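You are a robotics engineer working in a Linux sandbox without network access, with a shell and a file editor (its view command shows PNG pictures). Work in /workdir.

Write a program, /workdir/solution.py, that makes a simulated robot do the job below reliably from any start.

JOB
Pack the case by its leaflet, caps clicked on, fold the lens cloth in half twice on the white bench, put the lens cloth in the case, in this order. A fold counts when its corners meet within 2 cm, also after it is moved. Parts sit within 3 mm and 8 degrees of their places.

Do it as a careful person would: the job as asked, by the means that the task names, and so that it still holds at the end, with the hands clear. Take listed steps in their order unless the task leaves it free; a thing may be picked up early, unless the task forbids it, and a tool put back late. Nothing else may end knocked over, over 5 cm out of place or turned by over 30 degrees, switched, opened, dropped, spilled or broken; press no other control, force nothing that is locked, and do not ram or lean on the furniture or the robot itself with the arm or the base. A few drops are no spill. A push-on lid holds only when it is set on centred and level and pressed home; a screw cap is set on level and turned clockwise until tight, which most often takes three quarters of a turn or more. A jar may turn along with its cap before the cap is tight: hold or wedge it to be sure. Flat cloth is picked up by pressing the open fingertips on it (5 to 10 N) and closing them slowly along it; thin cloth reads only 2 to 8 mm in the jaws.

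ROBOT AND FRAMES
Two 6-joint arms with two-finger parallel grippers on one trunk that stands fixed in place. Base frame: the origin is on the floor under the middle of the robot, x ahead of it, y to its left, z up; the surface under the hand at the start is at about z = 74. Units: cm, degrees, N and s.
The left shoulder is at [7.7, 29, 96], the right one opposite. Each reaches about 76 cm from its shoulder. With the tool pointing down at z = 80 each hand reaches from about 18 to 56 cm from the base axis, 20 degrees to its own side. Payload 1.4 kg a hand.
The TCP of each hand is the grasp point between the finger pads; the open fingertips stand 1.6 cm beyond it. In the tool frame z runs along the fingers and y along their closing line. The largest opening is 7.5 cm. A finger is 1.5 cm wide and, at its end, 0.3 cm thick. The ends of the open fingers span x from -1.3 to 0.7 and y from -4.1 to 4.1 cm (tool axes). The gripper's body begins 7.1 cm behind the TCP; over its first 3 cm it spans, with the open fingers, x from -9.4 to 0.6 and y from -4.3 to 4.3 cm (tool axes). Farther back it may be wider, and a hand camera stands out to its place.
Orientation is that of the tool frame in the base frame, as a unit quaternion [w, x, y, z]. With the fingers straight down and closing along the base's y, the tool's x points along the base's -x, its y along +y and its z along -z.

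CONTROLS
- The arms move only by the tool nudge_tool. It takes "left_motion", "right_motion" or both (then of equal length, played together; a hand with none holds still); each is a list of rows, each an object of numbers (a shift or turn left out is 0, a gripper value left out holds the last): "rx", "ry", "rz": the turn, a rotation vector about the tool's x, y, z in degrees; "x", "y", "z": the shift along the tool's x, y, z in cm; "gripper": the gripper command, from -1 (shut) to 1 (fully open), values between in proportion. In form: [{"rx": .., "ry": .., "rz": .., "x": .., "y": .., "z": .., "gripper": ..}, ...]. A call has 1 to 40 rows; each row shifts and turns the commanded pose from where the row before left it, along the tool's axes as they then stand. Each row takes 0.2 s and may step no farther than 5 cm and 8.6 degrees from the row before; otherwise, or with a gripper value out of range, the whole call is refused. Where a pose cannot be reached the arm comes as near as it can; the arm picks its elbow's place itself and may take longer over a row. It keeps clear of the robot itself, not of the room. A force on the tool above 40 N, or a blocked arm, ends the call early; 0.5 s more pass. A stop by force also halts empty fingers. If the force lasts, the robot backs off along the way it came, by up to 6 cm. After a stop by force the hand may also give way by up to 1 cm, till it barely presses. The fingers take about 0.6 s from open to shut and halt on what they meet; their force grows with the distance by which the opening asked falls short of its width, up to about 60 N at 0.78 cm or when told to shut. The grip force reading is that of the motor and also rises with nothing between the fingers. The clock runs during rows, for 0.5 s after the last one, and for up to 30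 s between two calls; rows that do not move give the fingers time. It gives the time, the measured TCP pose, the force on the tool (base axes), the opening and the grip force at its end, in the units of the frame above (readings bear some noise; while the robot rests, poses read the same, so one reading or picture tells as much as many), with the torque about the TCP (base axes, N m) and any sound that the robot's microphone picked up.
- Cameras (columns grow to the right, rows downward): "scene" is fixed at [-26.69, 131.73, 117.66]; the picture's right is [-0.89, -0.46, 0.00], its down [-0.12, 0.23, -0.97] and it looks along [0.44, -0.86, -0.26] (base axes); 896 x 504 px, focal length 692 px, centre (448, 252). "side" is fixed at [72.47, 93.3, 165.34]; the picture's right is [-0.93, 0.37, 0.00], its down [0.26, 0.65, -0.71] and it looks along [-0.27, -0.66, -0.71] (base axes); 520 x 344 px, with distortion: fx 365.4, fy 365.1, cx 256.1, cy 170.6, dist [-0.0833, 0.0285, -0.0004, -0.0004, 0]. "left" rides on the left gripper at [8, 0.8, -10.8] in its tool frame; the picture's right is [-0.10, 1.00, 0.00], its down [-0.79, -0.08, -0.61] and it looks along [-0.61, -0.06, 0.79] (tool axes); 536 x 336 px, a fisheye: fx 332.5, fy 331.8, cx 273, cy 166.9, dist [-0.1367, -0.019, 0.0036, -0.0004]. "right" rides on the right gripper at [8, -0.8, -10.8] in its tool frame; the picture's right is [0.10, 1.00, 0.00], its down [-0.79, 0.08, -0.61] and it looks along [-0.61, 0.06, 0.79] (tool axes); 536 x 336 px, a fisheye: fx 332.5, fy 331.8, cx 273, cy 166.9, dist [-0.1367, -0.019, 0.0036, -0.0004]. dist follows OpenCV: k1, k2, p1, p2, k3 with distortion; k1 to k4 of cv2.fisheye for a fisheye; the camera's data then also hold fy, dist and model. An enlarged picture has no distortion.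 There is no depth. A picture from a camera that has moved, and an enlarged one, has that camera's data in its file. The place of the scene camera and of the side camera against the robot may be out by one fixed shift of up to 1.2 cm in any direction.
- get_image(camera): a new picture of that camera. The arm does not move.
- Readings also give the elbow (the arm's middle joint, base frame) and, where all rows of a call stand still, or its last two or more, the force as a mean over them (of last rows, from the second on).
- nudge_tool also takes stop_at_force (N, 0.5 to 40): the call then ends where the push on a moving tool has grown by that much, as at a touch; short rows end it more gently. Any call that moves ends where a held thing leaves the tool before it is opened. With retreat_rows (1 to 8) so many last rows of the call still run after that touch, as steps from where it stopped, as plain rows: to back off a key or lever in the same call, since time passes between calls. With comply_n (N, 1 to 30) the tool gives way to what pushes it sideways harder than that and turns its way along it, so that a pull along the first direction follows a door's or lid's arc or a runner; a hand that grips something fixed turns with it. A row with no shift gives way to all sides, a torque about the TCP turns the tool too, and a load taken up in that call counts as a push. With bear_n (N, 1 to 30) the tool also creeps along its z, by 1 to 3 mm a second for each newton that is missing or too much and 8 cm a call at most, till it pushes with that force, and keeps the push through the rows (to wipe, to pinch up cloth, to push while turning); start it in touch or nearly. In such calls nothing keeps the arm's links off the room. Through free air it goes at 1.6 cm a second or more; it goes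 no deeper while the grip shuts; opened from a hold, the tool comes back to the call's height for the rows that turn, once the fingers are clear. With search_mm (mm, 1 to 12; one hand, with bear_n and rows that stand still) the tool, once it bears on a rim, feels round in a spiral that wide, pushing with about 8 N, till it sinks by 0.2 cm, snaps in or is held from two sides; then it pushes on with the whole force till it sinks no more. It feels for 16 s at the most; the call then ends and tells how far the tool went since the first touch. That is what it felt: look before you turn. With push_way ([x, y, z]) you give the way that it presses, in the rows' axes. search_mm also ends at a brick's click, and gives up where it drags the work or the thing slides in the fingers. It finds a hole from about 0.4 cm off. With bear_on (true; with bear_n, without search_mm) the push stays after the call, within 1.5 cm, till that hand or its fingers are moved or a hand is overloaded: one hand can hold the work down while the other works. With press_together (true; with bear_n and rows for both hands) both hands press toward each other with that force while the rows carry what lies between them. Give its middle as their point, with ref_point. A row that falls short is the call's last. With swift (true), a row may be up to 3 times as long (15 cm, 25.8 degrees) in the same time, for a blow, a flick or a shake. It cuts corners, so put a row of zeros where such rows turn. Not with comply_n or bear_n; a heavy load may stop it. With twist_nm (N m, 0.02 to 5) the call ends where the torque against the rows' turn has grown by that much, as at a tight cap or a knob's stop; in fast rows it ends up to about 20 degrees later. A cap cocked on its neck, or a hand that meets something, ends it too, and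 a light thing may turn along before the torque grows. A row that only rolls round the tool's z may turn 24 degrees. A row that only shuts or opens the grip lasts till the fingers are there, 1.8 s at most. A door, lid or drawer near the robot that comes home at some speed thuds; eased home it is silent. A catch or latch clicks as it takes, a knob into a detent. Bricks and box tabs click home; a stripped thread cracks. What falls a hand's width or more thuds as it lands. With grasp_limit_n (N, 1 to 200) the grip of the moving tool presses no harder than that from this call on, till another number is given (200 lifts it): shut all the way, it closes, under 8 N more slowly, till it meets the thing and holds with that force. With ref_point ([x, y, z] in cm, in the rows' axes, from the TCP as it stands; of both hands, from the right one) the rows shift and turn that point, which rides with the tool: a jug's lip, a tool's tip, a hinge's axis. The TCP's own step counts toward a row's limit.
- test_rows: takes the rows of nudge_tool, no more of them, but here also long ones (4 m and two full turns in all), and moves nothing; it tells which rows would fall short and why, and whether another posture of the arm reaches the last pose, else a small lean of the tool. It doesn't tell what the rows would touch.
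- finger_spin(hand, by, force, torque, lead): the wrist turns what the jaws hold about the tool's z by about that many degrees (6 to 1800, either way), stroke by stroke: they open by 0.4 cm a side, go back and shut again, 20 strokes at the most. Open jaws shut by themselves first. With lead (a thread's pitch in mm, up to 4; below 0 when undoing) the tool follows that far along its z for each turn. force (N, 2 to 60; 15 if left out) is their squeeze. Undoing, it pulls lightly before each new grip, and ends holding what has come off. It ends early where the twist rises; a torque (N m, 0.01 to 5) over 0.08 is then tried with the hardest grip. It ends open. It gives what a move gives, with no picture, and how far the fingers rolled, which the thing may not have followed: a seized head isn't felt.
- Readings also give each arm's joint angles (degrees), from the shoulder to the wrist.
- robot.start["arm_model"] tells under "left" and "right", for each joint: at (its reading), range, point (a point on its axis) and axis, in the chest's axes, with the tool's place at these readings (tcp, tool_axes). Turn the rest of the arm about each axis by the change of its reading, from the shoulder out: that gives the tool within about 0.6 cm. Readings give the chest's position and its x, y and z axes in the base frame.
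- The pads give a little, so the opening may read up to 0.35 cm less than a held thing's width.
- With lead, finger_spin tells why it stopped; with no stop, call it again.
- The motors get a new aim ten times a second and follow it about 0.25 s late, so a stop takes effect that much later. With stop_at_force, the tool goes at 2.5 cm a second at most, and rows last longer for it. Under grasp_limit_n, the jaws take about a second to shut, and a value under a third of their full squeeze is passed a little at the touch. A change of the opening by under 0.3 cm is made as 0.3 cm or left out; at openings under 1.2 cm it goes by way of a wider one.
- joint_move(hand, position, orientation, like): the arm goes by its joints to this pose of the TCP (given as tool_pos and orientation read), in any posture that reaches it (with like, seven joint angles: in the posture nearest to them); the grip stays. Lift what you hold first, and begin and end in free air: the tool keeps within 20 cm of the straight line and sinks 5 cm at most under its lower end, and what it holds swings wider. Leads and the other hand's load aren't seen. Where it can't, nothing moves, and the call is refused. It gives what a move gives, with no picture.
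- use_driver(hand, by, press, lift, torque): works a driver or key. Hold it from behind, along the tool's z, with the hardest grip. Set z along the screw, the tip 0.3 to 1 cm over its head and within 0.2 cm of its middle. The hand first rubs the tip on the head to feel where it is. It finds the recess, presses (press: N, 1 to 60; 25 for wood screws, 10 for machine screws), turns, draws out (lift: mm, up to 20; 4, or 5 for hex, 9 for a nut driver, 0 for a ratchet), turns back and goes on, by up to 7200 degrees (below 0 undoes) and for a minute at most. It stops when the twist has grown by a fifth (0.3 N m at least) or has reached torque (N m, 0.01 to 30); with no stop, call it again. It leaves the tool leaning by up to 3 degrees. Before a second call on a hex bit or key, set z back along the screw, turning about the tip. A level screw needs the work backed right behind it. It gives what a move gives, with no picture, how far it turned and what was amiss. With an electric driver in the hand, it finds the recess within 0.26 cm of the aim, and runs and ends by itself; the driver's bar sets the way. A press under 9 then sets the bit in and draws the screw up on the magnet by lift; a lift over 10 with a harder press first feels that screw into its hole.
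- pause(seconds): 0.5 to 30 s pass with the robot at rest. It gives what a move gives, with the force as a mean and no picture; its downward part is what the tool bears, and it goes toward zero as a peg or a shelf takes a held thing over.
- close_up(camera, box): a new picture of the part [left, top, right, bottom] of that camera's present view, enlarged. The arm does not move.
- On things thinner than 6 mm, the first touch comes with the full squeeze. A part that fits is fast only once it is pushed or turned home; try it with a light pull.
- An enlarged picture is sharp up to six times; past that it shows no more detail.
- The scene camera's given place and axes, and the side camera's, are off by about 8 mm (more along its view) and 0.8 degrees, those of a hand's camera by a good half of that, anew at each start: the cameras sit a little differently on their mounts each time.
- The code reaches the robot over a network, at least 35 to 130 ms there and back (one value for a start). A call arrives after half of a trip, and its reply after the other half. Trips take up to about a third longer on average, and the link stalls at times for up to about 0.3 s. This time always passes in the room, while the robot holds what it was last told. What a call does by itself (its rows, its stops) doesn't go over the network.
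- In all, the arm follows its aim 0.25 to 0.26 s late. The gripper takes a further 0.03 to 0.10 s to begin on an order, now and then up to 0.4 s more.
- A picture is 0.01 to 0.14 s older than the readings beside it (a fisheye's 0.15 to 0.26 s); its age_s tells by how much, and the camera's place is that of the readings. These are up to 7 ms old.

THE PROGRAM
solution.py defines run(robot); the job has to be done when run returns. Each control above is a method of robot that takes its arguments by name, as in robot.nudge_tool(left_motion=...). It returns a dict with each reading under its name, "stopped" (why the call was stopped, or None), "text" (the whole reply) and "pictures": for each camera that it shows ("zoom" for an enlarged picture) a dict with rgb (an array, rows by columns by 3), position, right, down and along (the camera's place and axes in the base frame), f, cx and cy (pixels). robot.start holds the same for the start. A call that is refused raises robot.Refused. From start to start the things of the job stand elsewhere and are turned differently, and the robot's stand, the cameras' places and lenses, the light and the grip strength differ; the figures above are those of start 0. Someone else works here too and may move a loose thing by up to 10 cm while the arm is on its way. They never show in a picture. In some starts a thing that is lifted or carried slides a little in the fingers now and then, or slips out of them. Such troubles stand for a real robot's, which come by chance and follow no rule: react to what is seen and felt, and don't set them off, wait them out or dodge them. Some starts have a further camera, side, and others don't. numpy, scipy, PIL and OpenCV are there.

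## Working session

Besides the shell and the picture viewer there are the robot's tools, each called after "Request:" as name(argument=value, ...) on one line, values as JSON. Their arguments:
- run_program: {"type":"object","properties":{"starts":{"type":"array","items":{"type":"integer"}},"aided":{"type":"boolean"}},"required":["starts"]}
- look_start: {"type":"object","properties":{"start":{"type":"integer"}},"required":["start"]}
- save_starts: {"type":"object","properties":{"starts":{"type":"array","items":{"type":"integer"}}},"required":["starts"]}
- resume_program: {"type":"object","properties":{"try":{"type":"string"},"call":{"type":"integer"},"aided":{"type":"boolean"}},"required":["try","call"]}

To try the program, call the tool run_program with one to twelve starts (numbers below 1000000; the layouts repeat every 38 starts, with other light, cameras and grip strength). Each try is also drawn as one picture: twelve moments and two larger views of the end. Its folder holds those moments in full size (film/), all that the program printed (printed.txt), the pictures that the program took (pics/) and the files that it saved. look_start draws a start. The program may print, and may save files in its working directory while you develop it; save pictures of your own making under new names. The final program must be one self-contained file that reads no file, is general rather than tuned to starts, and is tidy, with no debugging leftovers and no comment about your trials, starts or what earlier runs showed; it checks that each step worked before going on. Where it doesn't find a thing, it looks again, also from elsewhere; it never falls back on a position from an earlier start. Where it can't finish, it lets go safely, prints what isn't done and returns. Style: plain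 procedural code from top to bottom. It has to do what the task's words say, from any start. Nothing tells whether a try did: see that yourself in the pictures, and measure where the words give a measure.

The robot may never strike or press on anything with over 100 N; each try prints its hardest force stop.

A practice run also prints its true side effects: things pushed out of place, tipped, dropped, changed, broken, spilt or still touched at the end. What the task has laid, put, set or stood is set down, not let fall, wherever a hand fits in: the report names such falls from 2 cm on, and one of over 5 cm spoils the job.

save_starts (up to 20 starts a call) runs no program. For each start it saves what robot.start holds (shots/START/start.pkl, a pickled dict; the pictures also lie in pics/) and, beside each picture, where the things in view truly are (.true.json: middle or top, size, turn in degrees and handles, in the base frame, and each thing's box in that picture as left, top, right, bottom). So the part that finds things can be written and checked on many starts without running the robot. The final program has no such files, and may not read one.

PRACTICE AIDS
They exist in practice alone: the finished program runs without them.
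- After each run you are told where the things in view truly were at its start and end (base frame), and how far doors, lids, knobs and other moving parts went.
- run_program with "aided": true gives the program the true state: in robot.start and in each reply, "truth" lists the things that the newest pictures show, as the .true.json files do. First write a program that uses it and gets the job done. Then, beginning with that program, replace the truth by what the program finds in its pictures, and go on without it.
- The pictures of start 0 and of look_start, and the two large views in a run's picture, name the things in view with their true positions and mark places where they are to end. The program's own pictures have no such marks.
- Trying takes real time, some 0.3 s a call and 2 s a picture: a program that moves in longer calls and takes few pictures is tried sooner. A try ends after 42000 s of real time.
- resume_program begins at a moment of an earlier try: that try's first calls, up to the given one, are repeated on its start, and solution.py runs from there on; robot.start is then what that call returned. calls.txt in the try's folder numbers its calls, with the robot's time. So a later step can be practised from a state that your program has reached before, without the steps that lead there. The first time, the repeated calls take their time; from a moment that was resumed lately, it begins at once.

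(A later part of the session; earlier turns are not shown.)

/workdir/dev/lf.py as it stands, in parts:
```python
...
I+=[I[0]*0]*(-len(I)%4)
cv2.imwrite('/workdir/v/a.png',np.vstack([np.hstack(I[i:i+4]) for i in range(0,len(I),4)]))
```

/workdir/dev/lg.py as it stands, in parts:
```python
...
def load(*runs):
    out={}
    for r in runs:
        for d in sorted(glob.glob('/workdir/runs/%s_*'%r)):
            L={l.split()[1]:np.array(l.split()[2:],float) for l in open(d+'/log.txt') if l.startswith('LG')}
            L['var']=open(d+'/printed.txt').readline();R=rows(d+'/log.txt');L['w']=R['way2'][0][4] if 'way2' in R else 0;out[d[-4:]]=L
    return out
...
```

```bash
cd /workdir/dev; cat p1.py p3.py
```

```text
"""Packs the lens care kit by its leaflet, folds the lens cloth twice and lays it in the case.

Lengths are in cm and angles in degrees. Poses are 4 x 4 matrices in the base frame.
"""
import contextlib
import functools

import cv2
import numpy as np
from scipy.spatial import ConvexHull
from scipy.spatial.transform import Rotation

BENCH = 74.0
SIDE, OTHER = {'left': 1.0, 'right': -1.0}, {'left': 'right', 'right': 'left'}
LIMITS = np.array([[-148, 173], [-88, 118], [2, 175], [-88, 88], [2, 178], [-118, 118]], float)
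UPPER_ARM, FOREARM, ELBOW_BEND = 26.4, np.hypot(24.5, 6.0), np.arctan2(24.5, 6.0)
FULL_OPEN = 7.5

# Colours are relative to the white of the bench.
COLOUR = {
    'blue': (.23, .39, .63), 'foam': (.3, .3, .33), 'black': (.27, .27, .28), 'glass': (.53, .53, .56),
    'silver': (1.08, 1.08, 1.09), 'pink': (1.11, .96, .95), 'tan': (.7, .53, .36), 'bristle': (.33, .3, .28),
    'red': (.8, .25, .23), 'mint': (.7, .88, .75), 'white': (1.15, 1.15, 1.14), 'teal': (.34, .72, .82),
    'green': (.32, .66, .41), 'yellow': (1.02, .84, .2), 'cloth': (1.05, .92, .48)}

# Outline of each round part from its foot up: (height, radius, colour of the band that ends here).
PROFILE = {
    'loupe': [(0, 2.1, ''), (1.42, 2.1, 'black'), (1.42, 1.78, 'black'), (3.59, 1.78, 'black'), (3.59, 1.28, 'black'),
              (3.2, 1.28, 'black'), (3.2, 0, 'glass')],
    'tin': [(0, 2.21, ''), (.09, 2.3, 'silver'), (2.37, 2.3, 'silver'), (2.37, 2.04, 'silver'), (3.03, 2.04, 'silver'),
            (3.2, 1.81, 'silver'), (3.2, 0, 'pink')],
    'blower': [(0, 1.8, ''), (.1, 1.89, 'red'), (1.6, 1.89, 'red'), (2.6, 2.24, 'red'), (4.3, 2.24, 'red'),
               (6.2, .8, 'red'), (6.2, .57, 'red'), (9.2, .24, 'black'), (9.2, 0, 'black')],
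    'brush': [(0, 1, ''), (.08, 1.07, 'tan'), (4.22, 1.07, 'tan'), (4.22, .94, 'tan'), (5.26, .94, 'silver'),
              (6.88, 1.16, 'bristle'), (7.58, .63, 'bristle'), (7.58, 0, 'bristle')],
    'cleaner': [(0, 1.64, ''), (.06, 1.7, 'teal'), (1.82, 1.7, 'teal'), (4.82, 1.7, 'white'), (5.84, 1.7, 'teal'),
                (6.04, 1.49, 'teal'), (6.04, 1.09, 'teal'), (7.04, 1.09, 'white'), (7.04, .6, 'white'),
                (8.15, .6, 'white'), (8.15, 0, 'white')],
    'swab tube': [(0, 1.28, ''), (5.92, 1.28, 'mint'), (5.92, 1.05, 'mint'), (6.67, 1.05, 'mint'), (6.86, .78, 'mint'),
                  (6.86, 0, 'white')],
    'tin cap': [(0, 2.31, ''), (.09, 2.4, 'yellow'), (1.05, 2.4, 'yellow'), (1.14, 2.31, 'yellow'), (1.14, 0, 'yellow')],
    'swab cap': [(0, 1.33, ''), (.06, 1.39, 'green'), (1.24, 1.39, 'green'), (1.34, 1.29, 'green'), (1.34, 0, 'green')],
    'cleaner cap': [(0, 1.35, ''), (.1, 1.45, 'white'), (2.46, 1.45, 'white'), (2.54, 1.37, 'white'), (2.54, 0, 'white')]}
SHAPE = {name: np.array([p[:2] for p in outline], float) for name, outline in PROFILE.items()}

# The case, in its own frame: the origin is under its middle and the pockets lie toward +y.
CASE_HALF, CASE_RIM, DIVIDER, FOAM_TOP, CASE_FLOOR = np.array([9.7, 16.1]), 2.22, 2.42, 1.76, .42
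FOAM_MIDDLE, FOAM_HALF = np.array([0, 9.49]), np.array([9.34, 6.24])
BAY_MIDDLE = np.array([0, -6.4])
POCKET = {'loupe': (-6.2, 6.4, 2.15), 'tin': (-6.2, 12.6, 2.35), 'blower': (0, 6.4, 1.95),
          'brush': (0, 12.6, 1.15), 'cleaner': (6.2, 6.4, 1.76), 'swab tube': (6.2, 12.6, 1.35)}

W = {}      # the robot, its latest readings and all that is known about the scene


class Trouble(Exception):
    """A step could not be done."""


# ---------------------------------------------------------------- geometry and arm model

def rot(v):
    return cv2.Rodrigues(np.radians(np.asarray(v, float)))[0]


def pose(R, p):
    T = np.eye(4)
    T[:3, :3], T[:3, 3] = R, p
    return T


def shift(x=0.0, y=0.0, z=0.0):
    return pose(np.eye(3), [x, y, z])


def twist(v):
    """The pose of a six-vector: shift, then rotation vector."""
    return pose(rot(v[3:]), v[:3])


def inv(T):
    return pose(T[:3, :3].T, -T[:3, :3].T @ T[:3, 3])


def between(A, B):
    """The six-vector that leads from pose A to pose B, in A's axes."""
    D = inv(A) @ B
    return np.r_[D[:3, 3], Rotation.from_matrix(D[:3, :3]).as_rotvec(degrees=True)]


def apply(T, points):
    return np.asarray(points, float) @ T[:3, :3].T + T[:3, 3]


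def norm(v):
    return np.linalg.norm(v, axis=-1)


def unit(v):
    return v / (norm(v)[..., None] + 1e-12)


def direction(angle):
    return np.stack([np.cos(np.radians(angle)), np.sin(np.radians(angle))], -1)


def bearing(v):
    return np.degrees(np.arctan2(v[1], v[0]))


def tool(p, yaw=0.0, pitch=0.0):
    """Fingers down at p, leaning forward by pitch and turned about the vertical by yaw."""
    return pose(rot([0, 0, yaw]) @ rot([0, 180 - pitch, 0]), p)


def chain(hand, q):
    """The tool's pose, and a point and the direction of each joint axis, at joint angles q."""
    s = SIDE[hand]
    points = np.array([[6, 30 * s, 92], [8, 30 * s, 96], [8, 30 * s, 122.4], [32.5, 30 * s, 128.4],
                       [39.9, 30 * s, 128.4], [43.4, 30 * s, 128.4]])
    axes = np.array([[0, 0, -s], [0, 1, 0], [0, 1, 0], [0, 1, 0], [0, 0, s], [-s, 0, 0]])
    T, moved_points, moved_axes = np.eye(4), [], []
    for p, a, angle in zip(points, axes, q - np.array([0, 0, 90, 0, 90, 0])):
        moved_points.append(apply(T, p))
        moved_axes.append(T[:3, :3] @ a)
        R = rot(a * angle)
        T = T @ pose(R, p - R @ p)
    return T @ tool([56.53, 30 * s, 124.0], 0, 90), np.array(moved_points), np.array(moved_axes)


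def forward(hand, q):
    return chain(hand, q)[0]


def joints_for(hand, T):
    """Joint angles for one pose or an array of poses; the elbow is past straight where the arm is too short."""
    s = SIDE[hand]
    x, z, p = T[..., :3, 0], T[..., :3, 2], T[..., :3, 3]
    wrist = p - 16.63 * z - 4.4 * x - [6, 30 * s, 96]
    azimuth = np.arctan2(wrist[..., 1], wrist[..., 0])
    c, n = np.cos(azimuth), np.sin(azimuth)
    z_out, z_side = z[..., 0] * c + z[..., 1] * n, z[..., 1] * c - z[..., 0] * n
    x_out, x_side = x[..., 0] * c + x[..., 1] * n, x[..., 1] * c - x[..., 0] * n
    dip = np.arctan2(-z[..., 2], z_out)
    dip = np.where(dip < -np.pi / 2, dip + 2 * np.pi, dip)
    swing = np.arcsin(np.clip(z_side, -1, 1))
    r = np.hypot(wrist[..., 0], wrist[..., 1]) - 2 - 7.4 * np.cos(dip)
    h = wrist[..., 2] + 7.4 * np.sin(dip)
    k = (r * r + h * h - UPPER_ARM ** 2 - FOREARM ** 2) / (2 * UPPER_ARM * FOREARM)
    bend = np.arccos(np.clip(k, -1, 1))
    shoulder = np.arctan2(r, h) - np.arctan2(FOREARM * np.sin(bend), UPPER_ARM + FOREARM * np.cos(bend))
    elbow = bend - ELBOW_BEND
    roll = np.arctan2(np.cos(swing) * x_side - np.sin(swing) * (x_out * np.cos(dip) - x[..., 2] * np.sin(dip)),
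                      -x_out * np.sin(dip) - x[..., 2] * np.cos(dip))
    return np.degrees(np.stack([-s * azimuth, shoulder, elbow + np.pi / 2 - 3 * np.maximum(k - 1, 0),
                                dip - shoulder - elbow, np.pi / 2 + s * swing, -s * roll], -1))


def joint_room(hand, T):
    """How many degrees the nearest joint stays from its limit or the elbow from straight."""
    q = np.array([joints_for(hand, T), joints_for(hand, shift(*-W['drift'][hand]) @ T) - W['offset'][hand]])
    return np.minimum(np.minimum(q - LIMITS[:, 0], LIMITS[:, 1] - q).min(-1), (q[..., 2] - 22) / 2).min(0)


def jacobian(hand, q, T):
    """Shift and turn of the frame T, in its own axes, for one degree of each joint."""
    _, points, axes = chain(hand, q)
    return np.vstack([(np.radians(np.cross(axes, T[:3, 3] - points)) @ T[:3, :3]).T, (axes @ T[:3, :3]).T])


def read_pose(hand):
    return forward(hand, read_joints(hand))


def read_joints(hand):
    """The joints' readings, refined by the finer reading of the tool's place."""
    q = np.delete(W['reply'][hand + '_joint angles'], 2)
    here = forward(hand, q)[:3, 3]
    J = jacobian(hand, q, shift(*here))[:3]
    return q + J.T @ np.linalg.solve(J @ J.T + .03 * np.eye(3), W['reply'][hand + '_tool_pos'] - here)


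def steering(hand, q):
    """Degrees of each joint for one cm of the tool along each base axis."""
    return np.linalg.inv(jacobian(hand, q, shift(*forward(hand, q)[:3, 3])))[:, :3]


def joint_error(hand, steer):
    """By how much the joints differ from their readings: fixed offsets, and a bounded drift of the tool."""
    drift = steer @ W['drift'][hand]
    return W['offset'][hand] + drift / max(1, abs(drift).max() / 10)


def tool_now(hand):
    """Where the tool really is, by the calibration."""
    q = read_joints(hand)
    return forward(hand, q + joint_error(hand, steering(hand, q)))


def height_of(name):
    return SHAPE[name][:, 0].max()


def opening(hand):
    return W['reply'][hand + '_width']


# ---------------------------------------------------------------- moving the arms

SLACK = np.array([.15, .9, .3, .45, .45, .4])       # degrees by which each joint trails its command
STIFFNESS = np.array([1.4, 1.4, 1.4, .175, .175, .175])     # N m per degree


def call(tool_name, **arguments):
    try:
        W['reply'] = getattr(W['robot'], tool_name)(**arguments)
    except W['robot'].Refused as refusal:
        raise Trouble('the robot refused a move: %s' % refusal)
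    W['heard'] += ' '.join(line for line in W['reply']['text'].split('\n') if line.startswith('heard'))
    return W['reply']


def path_to(A, B, step=3.0, turn=6.0, least=1):
    """Poses along the straight way from A to B, without A."""
    v = between(A, B)
    n = max(least, int(np.ceil(max(norm(v[:3]) / step, norm(v[3:]) / turn))))
    return [A @ twist(v * k / n) for k in range(1, n + 1)]


def paths_to(starts, ends, step=3.0, turn=6.0):
    """Straight ways for each hand in ends, all with the same number of poses."""
    n = max(len(path_to(starts[hand], T, step, turn)) for hand, T in ends.items())
    return {hand: path_to(starts[hand], T, step, turn, n) for hand, T in ends.items()}


def send(angles, widths=None, **how):
    """Commands each hand through its list of joint angles; tells whether all rows ran."""
    poses, grips = {hand: [W['command'][hand]] for hand in angles}, []
    for i, row in enumerate(zip(*angles.values())):
        ways = paths_to({hand: way[-1] for hand, way in poses.items()},
                        {hand: forward(hand, q) for hand, q in zip(angles, row)}, 4.9, 8.4)
        for hand, way in ways.items():
            poses[hand] += way
        grips += [{} if widths is None else {'gripper': float(min(2 * widths[i] / FULL_OPEN - 1, 1))}] * len(way)
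    for i in range(0, len(grips), 40):
        rows = {hand + '_motion': [dict(zip(('x', 'y', 'z', 'rx', 'ry', 'rz'), map(float, between(A, B))), **grip)
                                   for A, B, grip in zip(way[i:], way[i + 1:], grips[i:i + 40])]
                for hand, way in poses.items()}
        reply = call('nudge_tool', **rows, **how, grasp_limit_n=max(W['squeeze'][hand] for hand in angles))
        for hand, way in poses.items():
            W['command'][hand] = way[:i + 41][-1]
            if read_joints(hand)[2] < 16:       # an elbow that is past straight doesn't come back by itself
                anchor(hand, W['command'][hand])
            elif reply['stopped'] or how or 'out of reach' in reply['text'] or hand in W['adrift']:
                anchor(hand, read_pose(hand))
        if reply['stopped']:
            for hand in SIDE.keys() - poses:        # a stop also cancels the command of a hand at rest
                anchor(hand, W['command'][hand])
            return False
    return True


def learn_sag(hand, before):
    """Updates the middle of each joint's dead band from a move in free air that began at these angles."""
    q, sag = read_joints(hand), W['sag'][hand]
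    lag = joints_for(hand, W['command'][hand]) - q
    found = np.where(abs(q - before) > .12, lag - SLACK * np.sign(q - before), np.clip(sag, lag - SLACK, lag + SLACK))
    W['sag'][hand] = np.clip(sag + .3 * (found - sag), -1.5, 1.5)


def within_limits(q):
    """The nearest joint angles that are safe; an arm that is too short still points the same way."""
    bend = np.clip(27 - q[2], 0, 13)
    return np.clip(q - [0, bend / 2, 0, bend / 2, 0, 0], LIMITS[:, 0] + [1, 1, 25, 1, 1, 1], LIMITS[:, 1] - 1)


def motor_angles(hand, T):
    """What the joints read when the tool really is at the pose, or as near to it as they go."""
    q = real = within_limits(joints_for(hand, T))
    for _ in range(4):
        q = within_limits(real - joint_error(hand, steering(hand, q)))
    return q


def anchor(hand, command):
    """Commands a pose by the joints, after which the commanded pose is known exactly; if refused, it is adrift."""
    W['command'][hand] = command
    W['adrift'].add(hand)
    with contextlib.suppress(Trouble):
        call('joint_move', hand=hand, position=command[:3, 3].tolist(), like=np.insert(joints_for(hand, command), 2, 0).tolist(),
             orientation=np.roll(Rotation.from_matrix(command[:3, :3]).as_quat(), 1).tolist())
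        W['adrift'].remove(hand)


def follow(ways, width=None, **how):
    """Runs each hand along its list of poses, each joint's command leading by its dead band."""
    angles = {}
    for hand, poses in ways.items():
        q = np.array([read_joints(hand)] + [motor_angles(hand, T) for T in poses])
        angles[hand] = q[1:] + W['sag'][hand] + SLACK * np.tanh(np.diff(q, axis=0) / .05)
    return send(angles, None if width is None else np.broadcast_to(width, len(poses)), **how)


def glide(hand, T, step=3.0, width=None):
    return follow({hand: path_to(tool_now(hand), T, step, 2.5 * step)}, width)


def set_fingers(hand, widths):
    """Runs the fingers through the widths while the arm's command stays."""
    return send({hand: [joints_for(hand, W['command'][hand])] * len(widths)}, widths)


def miss_of(hand, goal, grip):
    """Shift and turn (base axes) still needed to bring the frame grip, which rides on the tool, to the goal."""
    now = tool_now(hand) @ grip
    v = between(now, goal)
    return np.r_[now[:3, :3] @ v[:3], now[:3, :3] @ v[3:]]


def settle(hand, goal, grip=np.eye(4), within=(.1, .1, .2, 1.5, 1.5, 3), tries=8):
    """Brings the frame grip to the goal although the joints stick and slip, by moving few of them at a time."""
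    extra = np.zeros(6)
    for _ in range(tries):
        miss = miss_of(hand, goal, grip) / within
        if max(norm(miss[:2]), *abs(miss[2:])) < 1:
            return True
        q = read_joints(hand)
        now = tool_now(hand)
        J = jacobian(hand, joints_for(hand, now), shift(*(now @ grip)[:3, 3])) / np.array(within)[:, None]
        options = []
        for subset in range(1, 64):
            moving = np.array([subset >> i & 1 for i in range(6)], bool)
            K = J * moving
            step = np.linalg.solve(K.T @ K + .05 * np.eye(6), K.T @ miss)
            step = np.sign(step) * np.maximum(abs(step), np.minimum(SLACK, .3))
            options.append((((miss - K @ step) ** 2).sum() + ((K * np.minimum(SLACK, .3) / 2) ** 2).sum(), step))
        step = min(options, key=lambda option: option[0])[1]
        if not send({hand: [q + step + W['sag'][hand] + np.sign(step) * (SLACK + extra)]}):
            return False
        learn_sag(hand, q)
        stuck = (step != 0) & ((read_joints(hand) - q) * np.sign(step) < .12)
        extra = np.where(stuck, np.minimum(extra + .1, .6), 0)
    return False


# ---------------------------------------------------------------- keeping clear

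def hand_points(width):
    """Points on the outside of the fingers, the palm, the wrist and the camera, in the tool frame."""
    points = []
    for z in (1.6, 1, .3, -.5, -1.5, -2.8, -4.2, -5.6, -7.1):
        front, thick = -.9 + .98 * (z - 1.6), .35 + .22 * (1.6 - z)
        points += [(x, s * (width / 2 + y), z) for x in np.linspace(front, .7, 2 + int((.7 - front) / 1.3))
                   for y in (0, thick) for s in (1, -1)]
    points += [(x, y, z) for x in np.linspace(-9.4, .7, 6) for y in np.linspace(-4.5, 4.5, 7) for z in (-7.1, -10.1)]
    points += [(-4.4 + r * np.cos(t), r * np.sin(t), z) for r, z in ((3.2, -13), (4.5, -16), (4.5, -20), (4.5, -24))
               for t in np.arange(12) * np.pi / 6]
    points += [(x, y, z) for x in (2.5, 4.5, 6.5, 8.3, 10.2) for y in (-2.3, -.8, .8, 2.3) for z in (-10.2, -13)]
    return np.array(points)


@functools.lru_cache()
def few_hand_points(width):
    points = hand_points(width)
    return points[np.union1d(ConvexHull(points).vertices, range(0, len(points), 3))]


def part_points(name):
    return np.vstack([ring_points(0, 0, z, r, 1)[:, :3] for z, r in SHAPE[name] if r > 0])


def obstacles(points, skip=()):
    """For each of the blocks and discs that the scene is made of: how far beside it the points lie, and its top."""
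    def beside(xy, middle, half):
        return np.maximum(abs(xy[..., 0] - middle[0]) - half[0], abs(xy[..., 1] - middle[1]) - half[1])

    yield beside(points, (0, 0), (17, 45)), 86.5                        # the robot's own beam and shoulders
    yield np.hypot(points[..., 0] - 6.5, abs(points[..., 1]) - 30) - 5.5, 140.0
    for name, T in W['scene'].items():
        if name == 'case':
            local = apply(inv(T), points)
            edge = beside(local, (0, 0), CASE_HALF)
            yield edge, BENCH + FOAM_TOP
            yield abs(edge + .18) - .18, BENCH + CASE_RIM
            yield beside(local, (0, 3.08), (CASE_HALF[0], .18)), BENCH + DIVIDER
            for front, top in ((13, 4), (14.5, 8), (16, 13), (18, 28)):     # the leaflet leans back behind the case
                yield beside(local, (front + 20, 3), (20, 28)), BENCH + top
        elif name not in skip:
            outline = np.vstack([SHAPE[name], (SHAPE[name][1:] + SHAPE[name][:-1]) / 2])
            if T[2, 2] > .95:
                distance = norm(points[..., :2] - T[:2, 3])
                for z, r in outline:
                    if ((outline >= (z, r)).all(1)).sum() == 1:
                        yield distance - r, T[2, 3] + z
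            else:
                for z, r in outline:
                    middle = apply(T, [0, 0, z])
                    yield norm(points[..., :2] - middle[:2]) - r, middle[2] + r * norm(T[:2, 2])


def floor_under(points, margin, skip=()):
    """The height of the highest thing within the margin of each point, seen from above."""
    height = np.full(points.shape[:-1], BENCH)
    for distance, top in obstacles(points, skip):
        height[(distance < margin) & (height < top)] = top
    return height


def floor_map(margin, skip=()):
    return floor_under(grid_points(*[np.arange(-100, 100, .4)] * 2), margin, skip).reshape(500, 500)


def on_map(heights, points):
    return heights[tuple(np.clip(points[..., i] * 2.5 + 250.5, 0, 499).astype(int) for i in (0, 1))]


def crowding(clouds, skip=()):
    """For each cloud of points a cost that grows as it nears things; about 1 where it all but touches one."""
    cost = np.exp((BENCH - clouds[..., 2].min(-1)) / .3)
    for distance, top in obstacles(clouds, skip):
        cost += np.exp(np.minimum(-np.maximum(distance, clouds[..., 2] - top).min(-1) / .3, 9))
    return cost


def placed_points(poses, points):
    return np.einsum('nij,kj->nki', poses[:, :3, :3], points) + poses[:, None, :3, 3]


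def heading(T):
    """Yaw and pitch of a tool pose."""
    yaw = np.degrees(np.arctan2(-T[0, 1], T[1, 1]))
    along = rot([0, 0, -yaw]) @ T[:3, 2]
    return np.array([yaw, np.degrees(np.arctan2(along[0], -along[2]))])


def route(hand, A, B, width, load=()):
    """Poses from A to B along the lowest and shortest curve that clears everything, or None.

    load is a held thing's name and points on it, in the tool frame.
    """
    points = np.vstack([hand_points(width), *load[1:]])
    qa, qb = joints_for(hand, A), joints_for(hand, B)
    t = np.linspace(0, 1, 20 + int(max(norm(B[:2, 3] - A[:2, 3]), norm(qb - qa) / 4)))[:, None]
    poses = np.array([forward(hand, q) for q in qa + t * (qb - qa)])
    cloud = placed_points(poses, points) - poses[:, None, :3, 3]
    pulls = np.array([(0, 0)] + [(r * np.cos(a), r * np.sin(a)) for r in (10, 24) for a in np.arange(8) * np.pi / 4])
    ways = (A[:2, 3] + t * t * (3 - 2 * t) * (B[:2, 3] - A[:2, 3]) + 3 * t * (1 - t) ** 2 * pulls[:, None, None]
            + 3 * t * t * (1 - t) * pulls[:, None]).reshape(-1, len(t), 2)
    run = np.cumsum(norm(np.diff(ways, axis=1, prepend=ways[:, :1])), 1)
    swept = ways[:, :, None] + cloud[..., :2]
    poses, options = np.tile(poses, (len(ways), 1, 1, 1)), []
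    for margin, penalty in ((2.2, 0), (1.5, 2), (.9, 6), (.4, 12)):
        need = (on_map(floor_map(margin, load[:1]), swept) + margin - cloud[..., 2]).max(-1)
        need = np.maximum(need, min(A[2, 3], B[2, 3]))
        need[:, [0, -1]] = np.maximum(need[:, [0, -1]], [A[2, 3], B[2, 3]])
        heights = (need[:, None] - np.maximum(abs(run[..., None] - run[:, None]) - 1.2, 0)).max(-1)
        poses[..., :3, 3] = np.dstack([ways, heights])
        room = joint_room(hand, poses).min(1)
        cost = (penalty + .12 * run[:, -1] + heights.max(1) / 2 + heights.mean(1) / 2 + np.maximum(4 - room, 0) / 2
                + np.where(room > min(0, *joint_room(hand, np.array([A, B]))) - 4, 0, np.inf))
        options.append((cost.min(), poses[cost.argmin()].copy()))
        if cost.min() < heights.min() + 12:
            break
    cost, poses = min(options, key=lambda option: option[0])
    if np.isinf(cost):
        return None
    poses = np.array([A] + path_to(A, poses[0], .5) + list(poses) + path_to(poses[-1], B, .5))
    rows = np.cumsum(np.maximum(norm(np.diff(poses[:, :3, 3], axis=0)) / (2 if load else 3),
                                abs(np.diff(joints_for(hand, poses), axis=0)).max(1) / 7))
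    return list(poses[1:][np.diff(np.floor(rows), prepend=0) > 0]) + [B]


def travel(hand, T, width=None, load=()):
    for _ in range(2):
        poses = route(hand, tool_now(hand), T, max(opening(hand), width or 0), load)
        if poses is None:
            break
        if not follow({hand: poses}, width):
            raise Trouble('the %s hand met something on its way' % hand)
        if norm((read_pose(hand) - forward(hand, motor_angles(hand, T)))[:3, 3]) < 5:
            return
        glide(hand, shift(4, 0, 3) @ tool_now(hand), 1)     # away from the robot's body, near which the arm halts
    raise Trouble('there is no free way for the %s hand' % hand)


def back_off():
    """Lifts the empty hands that are low, after something has gone amiss."""
    for hand in SIDE:
        W['squeeze'][hand] = 200
        if tool_now(hand)[2, 3] < BENCH + 12:
            set_fingers(hand, [max(opening(hand), 4)] * 2)
            glide(hand, shift(z=6) @ tool_now(hand), 1)


def park(hand):
    """Takes the hand out of the way, to where its camera overlooks the case."""
    place = np.array([26, 44 * SIDE[hand], 103])
    target = apply(W['scene'].get('case', shift(55, -20)), [-3, 6, 0])
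    travel(hand, tool(place, bearing(target - place), 25), FULL_OPEN)


def park_both():
    park('left')
    park('right')
    W['active'] = None
```

```bash
cd /workdir/runs/122_start4433; cat > /workdir/dev/mm.py <<'E'
import cv2,sys,numpy as np,glob
d=sys.argv[1];I=[]
for n in sys.argv[2:]:
    f=glob.glob('/workdir/runs/%s/pics/%s_*.png'%(d,n))[0]
    im=cv2.imread(f);s=min(400/im.shape[1],300/im.shape[0]);im=cv2.resize(im,None,fx=s,fy=s,interpolation=cv2.INTER_AREA)
    o=np.zeros((300,400,3),np.uint8);o[:im.shape[0],:im.shape[1]]=im[:300,:400];cv2.putText(o,f.split('/')[-1],(2,14),0,.5,(0,0,255),1);I.append(o)
I+=[I[0]*0]*(-len(I)%4)
cv2.imwrite('/workdir/v/a.png',np.vstack([np.hstack(I[i:i+4]) for i in range(0,len(I),4)]))
E
python3 /workdir/dev/mm.py 122_start4433 421 430 433 449 451 458 460 469 471 474 479 487 489 498 501 508 510 519 531 533; python3 - <<'E'
import json,glob,numpy as np
for f in sorted(glob.glob('pics/*left.json'),key=lambda f:int(f[5:8])):
    if int(f[5:8])<410: continue
    j=json.load(open(f));print(f,np.round(j['position'],1),np.round(j['along'],2),j.get('time_s'))
E
```

```text
pics/411_left.json [50.2  5.1 83. ] [ 0.92 -0.38  0.11] None
pics/416_left.json [33.3 -2.  84.4] [ 0.6  -0.75 -0.3 ] None
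pics/420_left.json [35.3 -4.4 81.9] [ 0.6  -0.74 -0.29] None
pics/429_left.json [46.8  6.2 86.3] [ 0.72 -0.63 -0.29] None
pics/448_left.json [46.3  6.9 84.4] [ 0.74 -0.62 -0.26] None
pics/457_left.json [46.6  6.4 83.9] [ 0.72 -0.62 -0.32] None
pics/468_left.json [44.3  8.1 87.8] [ 0.72 -0.62 -0.3 ] None
pics/473_left.json [32.4  3.6 88.6] [ 0.64 -0.57 -0.51] None
pics/478_left.json [33.7  2.7 84.7] [ 0.64 -0.57 -0.51] None
pics/486_left.json [31.  17.4 85.8] [ 0.74 -0.44 -0.51] None
pics/497_left.json [29.4 18.5 88.3] [ 0.73 -0.45 -0.52] None
pics/500_left.json [30.8 17.6 84.6] [ 0.73 -0.44 -0.52] None
pics/507_left.json [31.1 17.5 85.6] [ 0.73 -0.44 -0.52] None
pics/518_left.json [29.6 18.4 88.3] [ 0.73 -0.44 -0.52] None
pics/521_left.json [31.1 17.6 84.6] [ 0.73 -0.45 -0.51] None
pics/530_left.json [31.  17.6 85.6] [ 0.73 -0.45 -0.52] None
pics/543_left.json [29.  18.7 88.2] [ 0.72 -0.45 -0.53] None
pics/546_left.json [30.8 17.8 84.6] [ 0.73 -0.45 -0.52] None
pics/552_left.json [31.1 17.4 85.6] [ 0.73 -0.45 -0.52] None
pics/562_left.json [29.  18.7 88.2] [ 0.73 -0.45 -0.52] None
pics/565_left.json [30.6 17.9 84.4] [ 0.73 -0.44 -0.52] None
pics/572_left.json [30.9 17.6 85.6] [ 0.73 -0.44 -0.52] None
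pics/582_left.json [29.2 18.7 88.2] [ 0.72 -0.45 -0.52] None
pics/585_left.json [30.8 17.9 84.5] [ 0.73 -0.45 -0.52] None
pics/591_left.json [31.  17.6 85.7] [ 0.73 -0.44 -0.52] None
pics/602_left.json [29.2 18.8 88.3] [ 0.73 -0.44 -0.53] None
pics/605_left.json [31.  18.  84.8] [ 0.73 -0.44 -0.52] None
pics/611_left.json [31.2 17.6 85.7] [ 0.73 -0.44 -0.52] None
pics/623_left.json [29.  18.9 88.2] [ 0.72 -0.45 -0.53] None
pics/626_left.json [30.4 18.2 84.5] [ 0.73 -0.44 -0.53] None
pics/633_left.json [31.1 17.5 85.4] [ 0.73 -0.44 -0.51] None
pics/645_left.json [29.  18.7 88.2] [ 0.73 -0.45 -0.52] None
pics/648_left.json [30.7 18.  84.6] [ 0.73 -0.45 -0.52] None
pics/654_left.json [31.1 17.6 85.6] [ 0.73 -0.44 -0.53] None
pics/663_left.json [29.4 18.4 88.1] [ 0.72 -0.44 -0.53] None
pics/666_left.json [30.9 17.6 84.4] [ 0.73 -0.45 -0.52] None
pics/673_left.json [31.2 17.6 85.5] [ 0.73 -0.44 -0.52] None
pics/685_left.json [29.5 18.5 88.2] [ 0.73 -0.44 -0.52] None
pics/688_left.json [31.2 17.8 84.3] [ 0.73 -0.45 -0.52] None
pics/697_left.json [31.1 17.5 85.6] [ 0.73 -0.44 -0.52] None
pics/707_left.json [29.8 18.4 88.2] [ 0.73 -0.44 -0.52] None
pics/711_left.json [31.5 17.8 84.5] [ 0.73 -0.44 -0.52] None
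pics/719_left.json [31.1 17.6 85.6] [ 0.72 -0.44 -0.53] None
pics/730_left.json [29.3 18.7 88.1] [ 0.72 -0.45 -0.52] None
pics/734_left.json [30.8 17.7 84.5] [ 0.72 -0.44 -0.53] None
pics/742_left.json [31.1 17.7 85.5] [ 0.72 -0.45 -0.53] None
pics/753_left.json [29.4 18.5 88.3] [ 0.72 -0.44 -0.53] None
pics/756_left.json [31.2 17.7 84.5] [ 0.73 -0.45 -0.52] None
pics/762_left.json [31.2 17.5 85.8] [ 0.72 -0.44 -0.53] None
```

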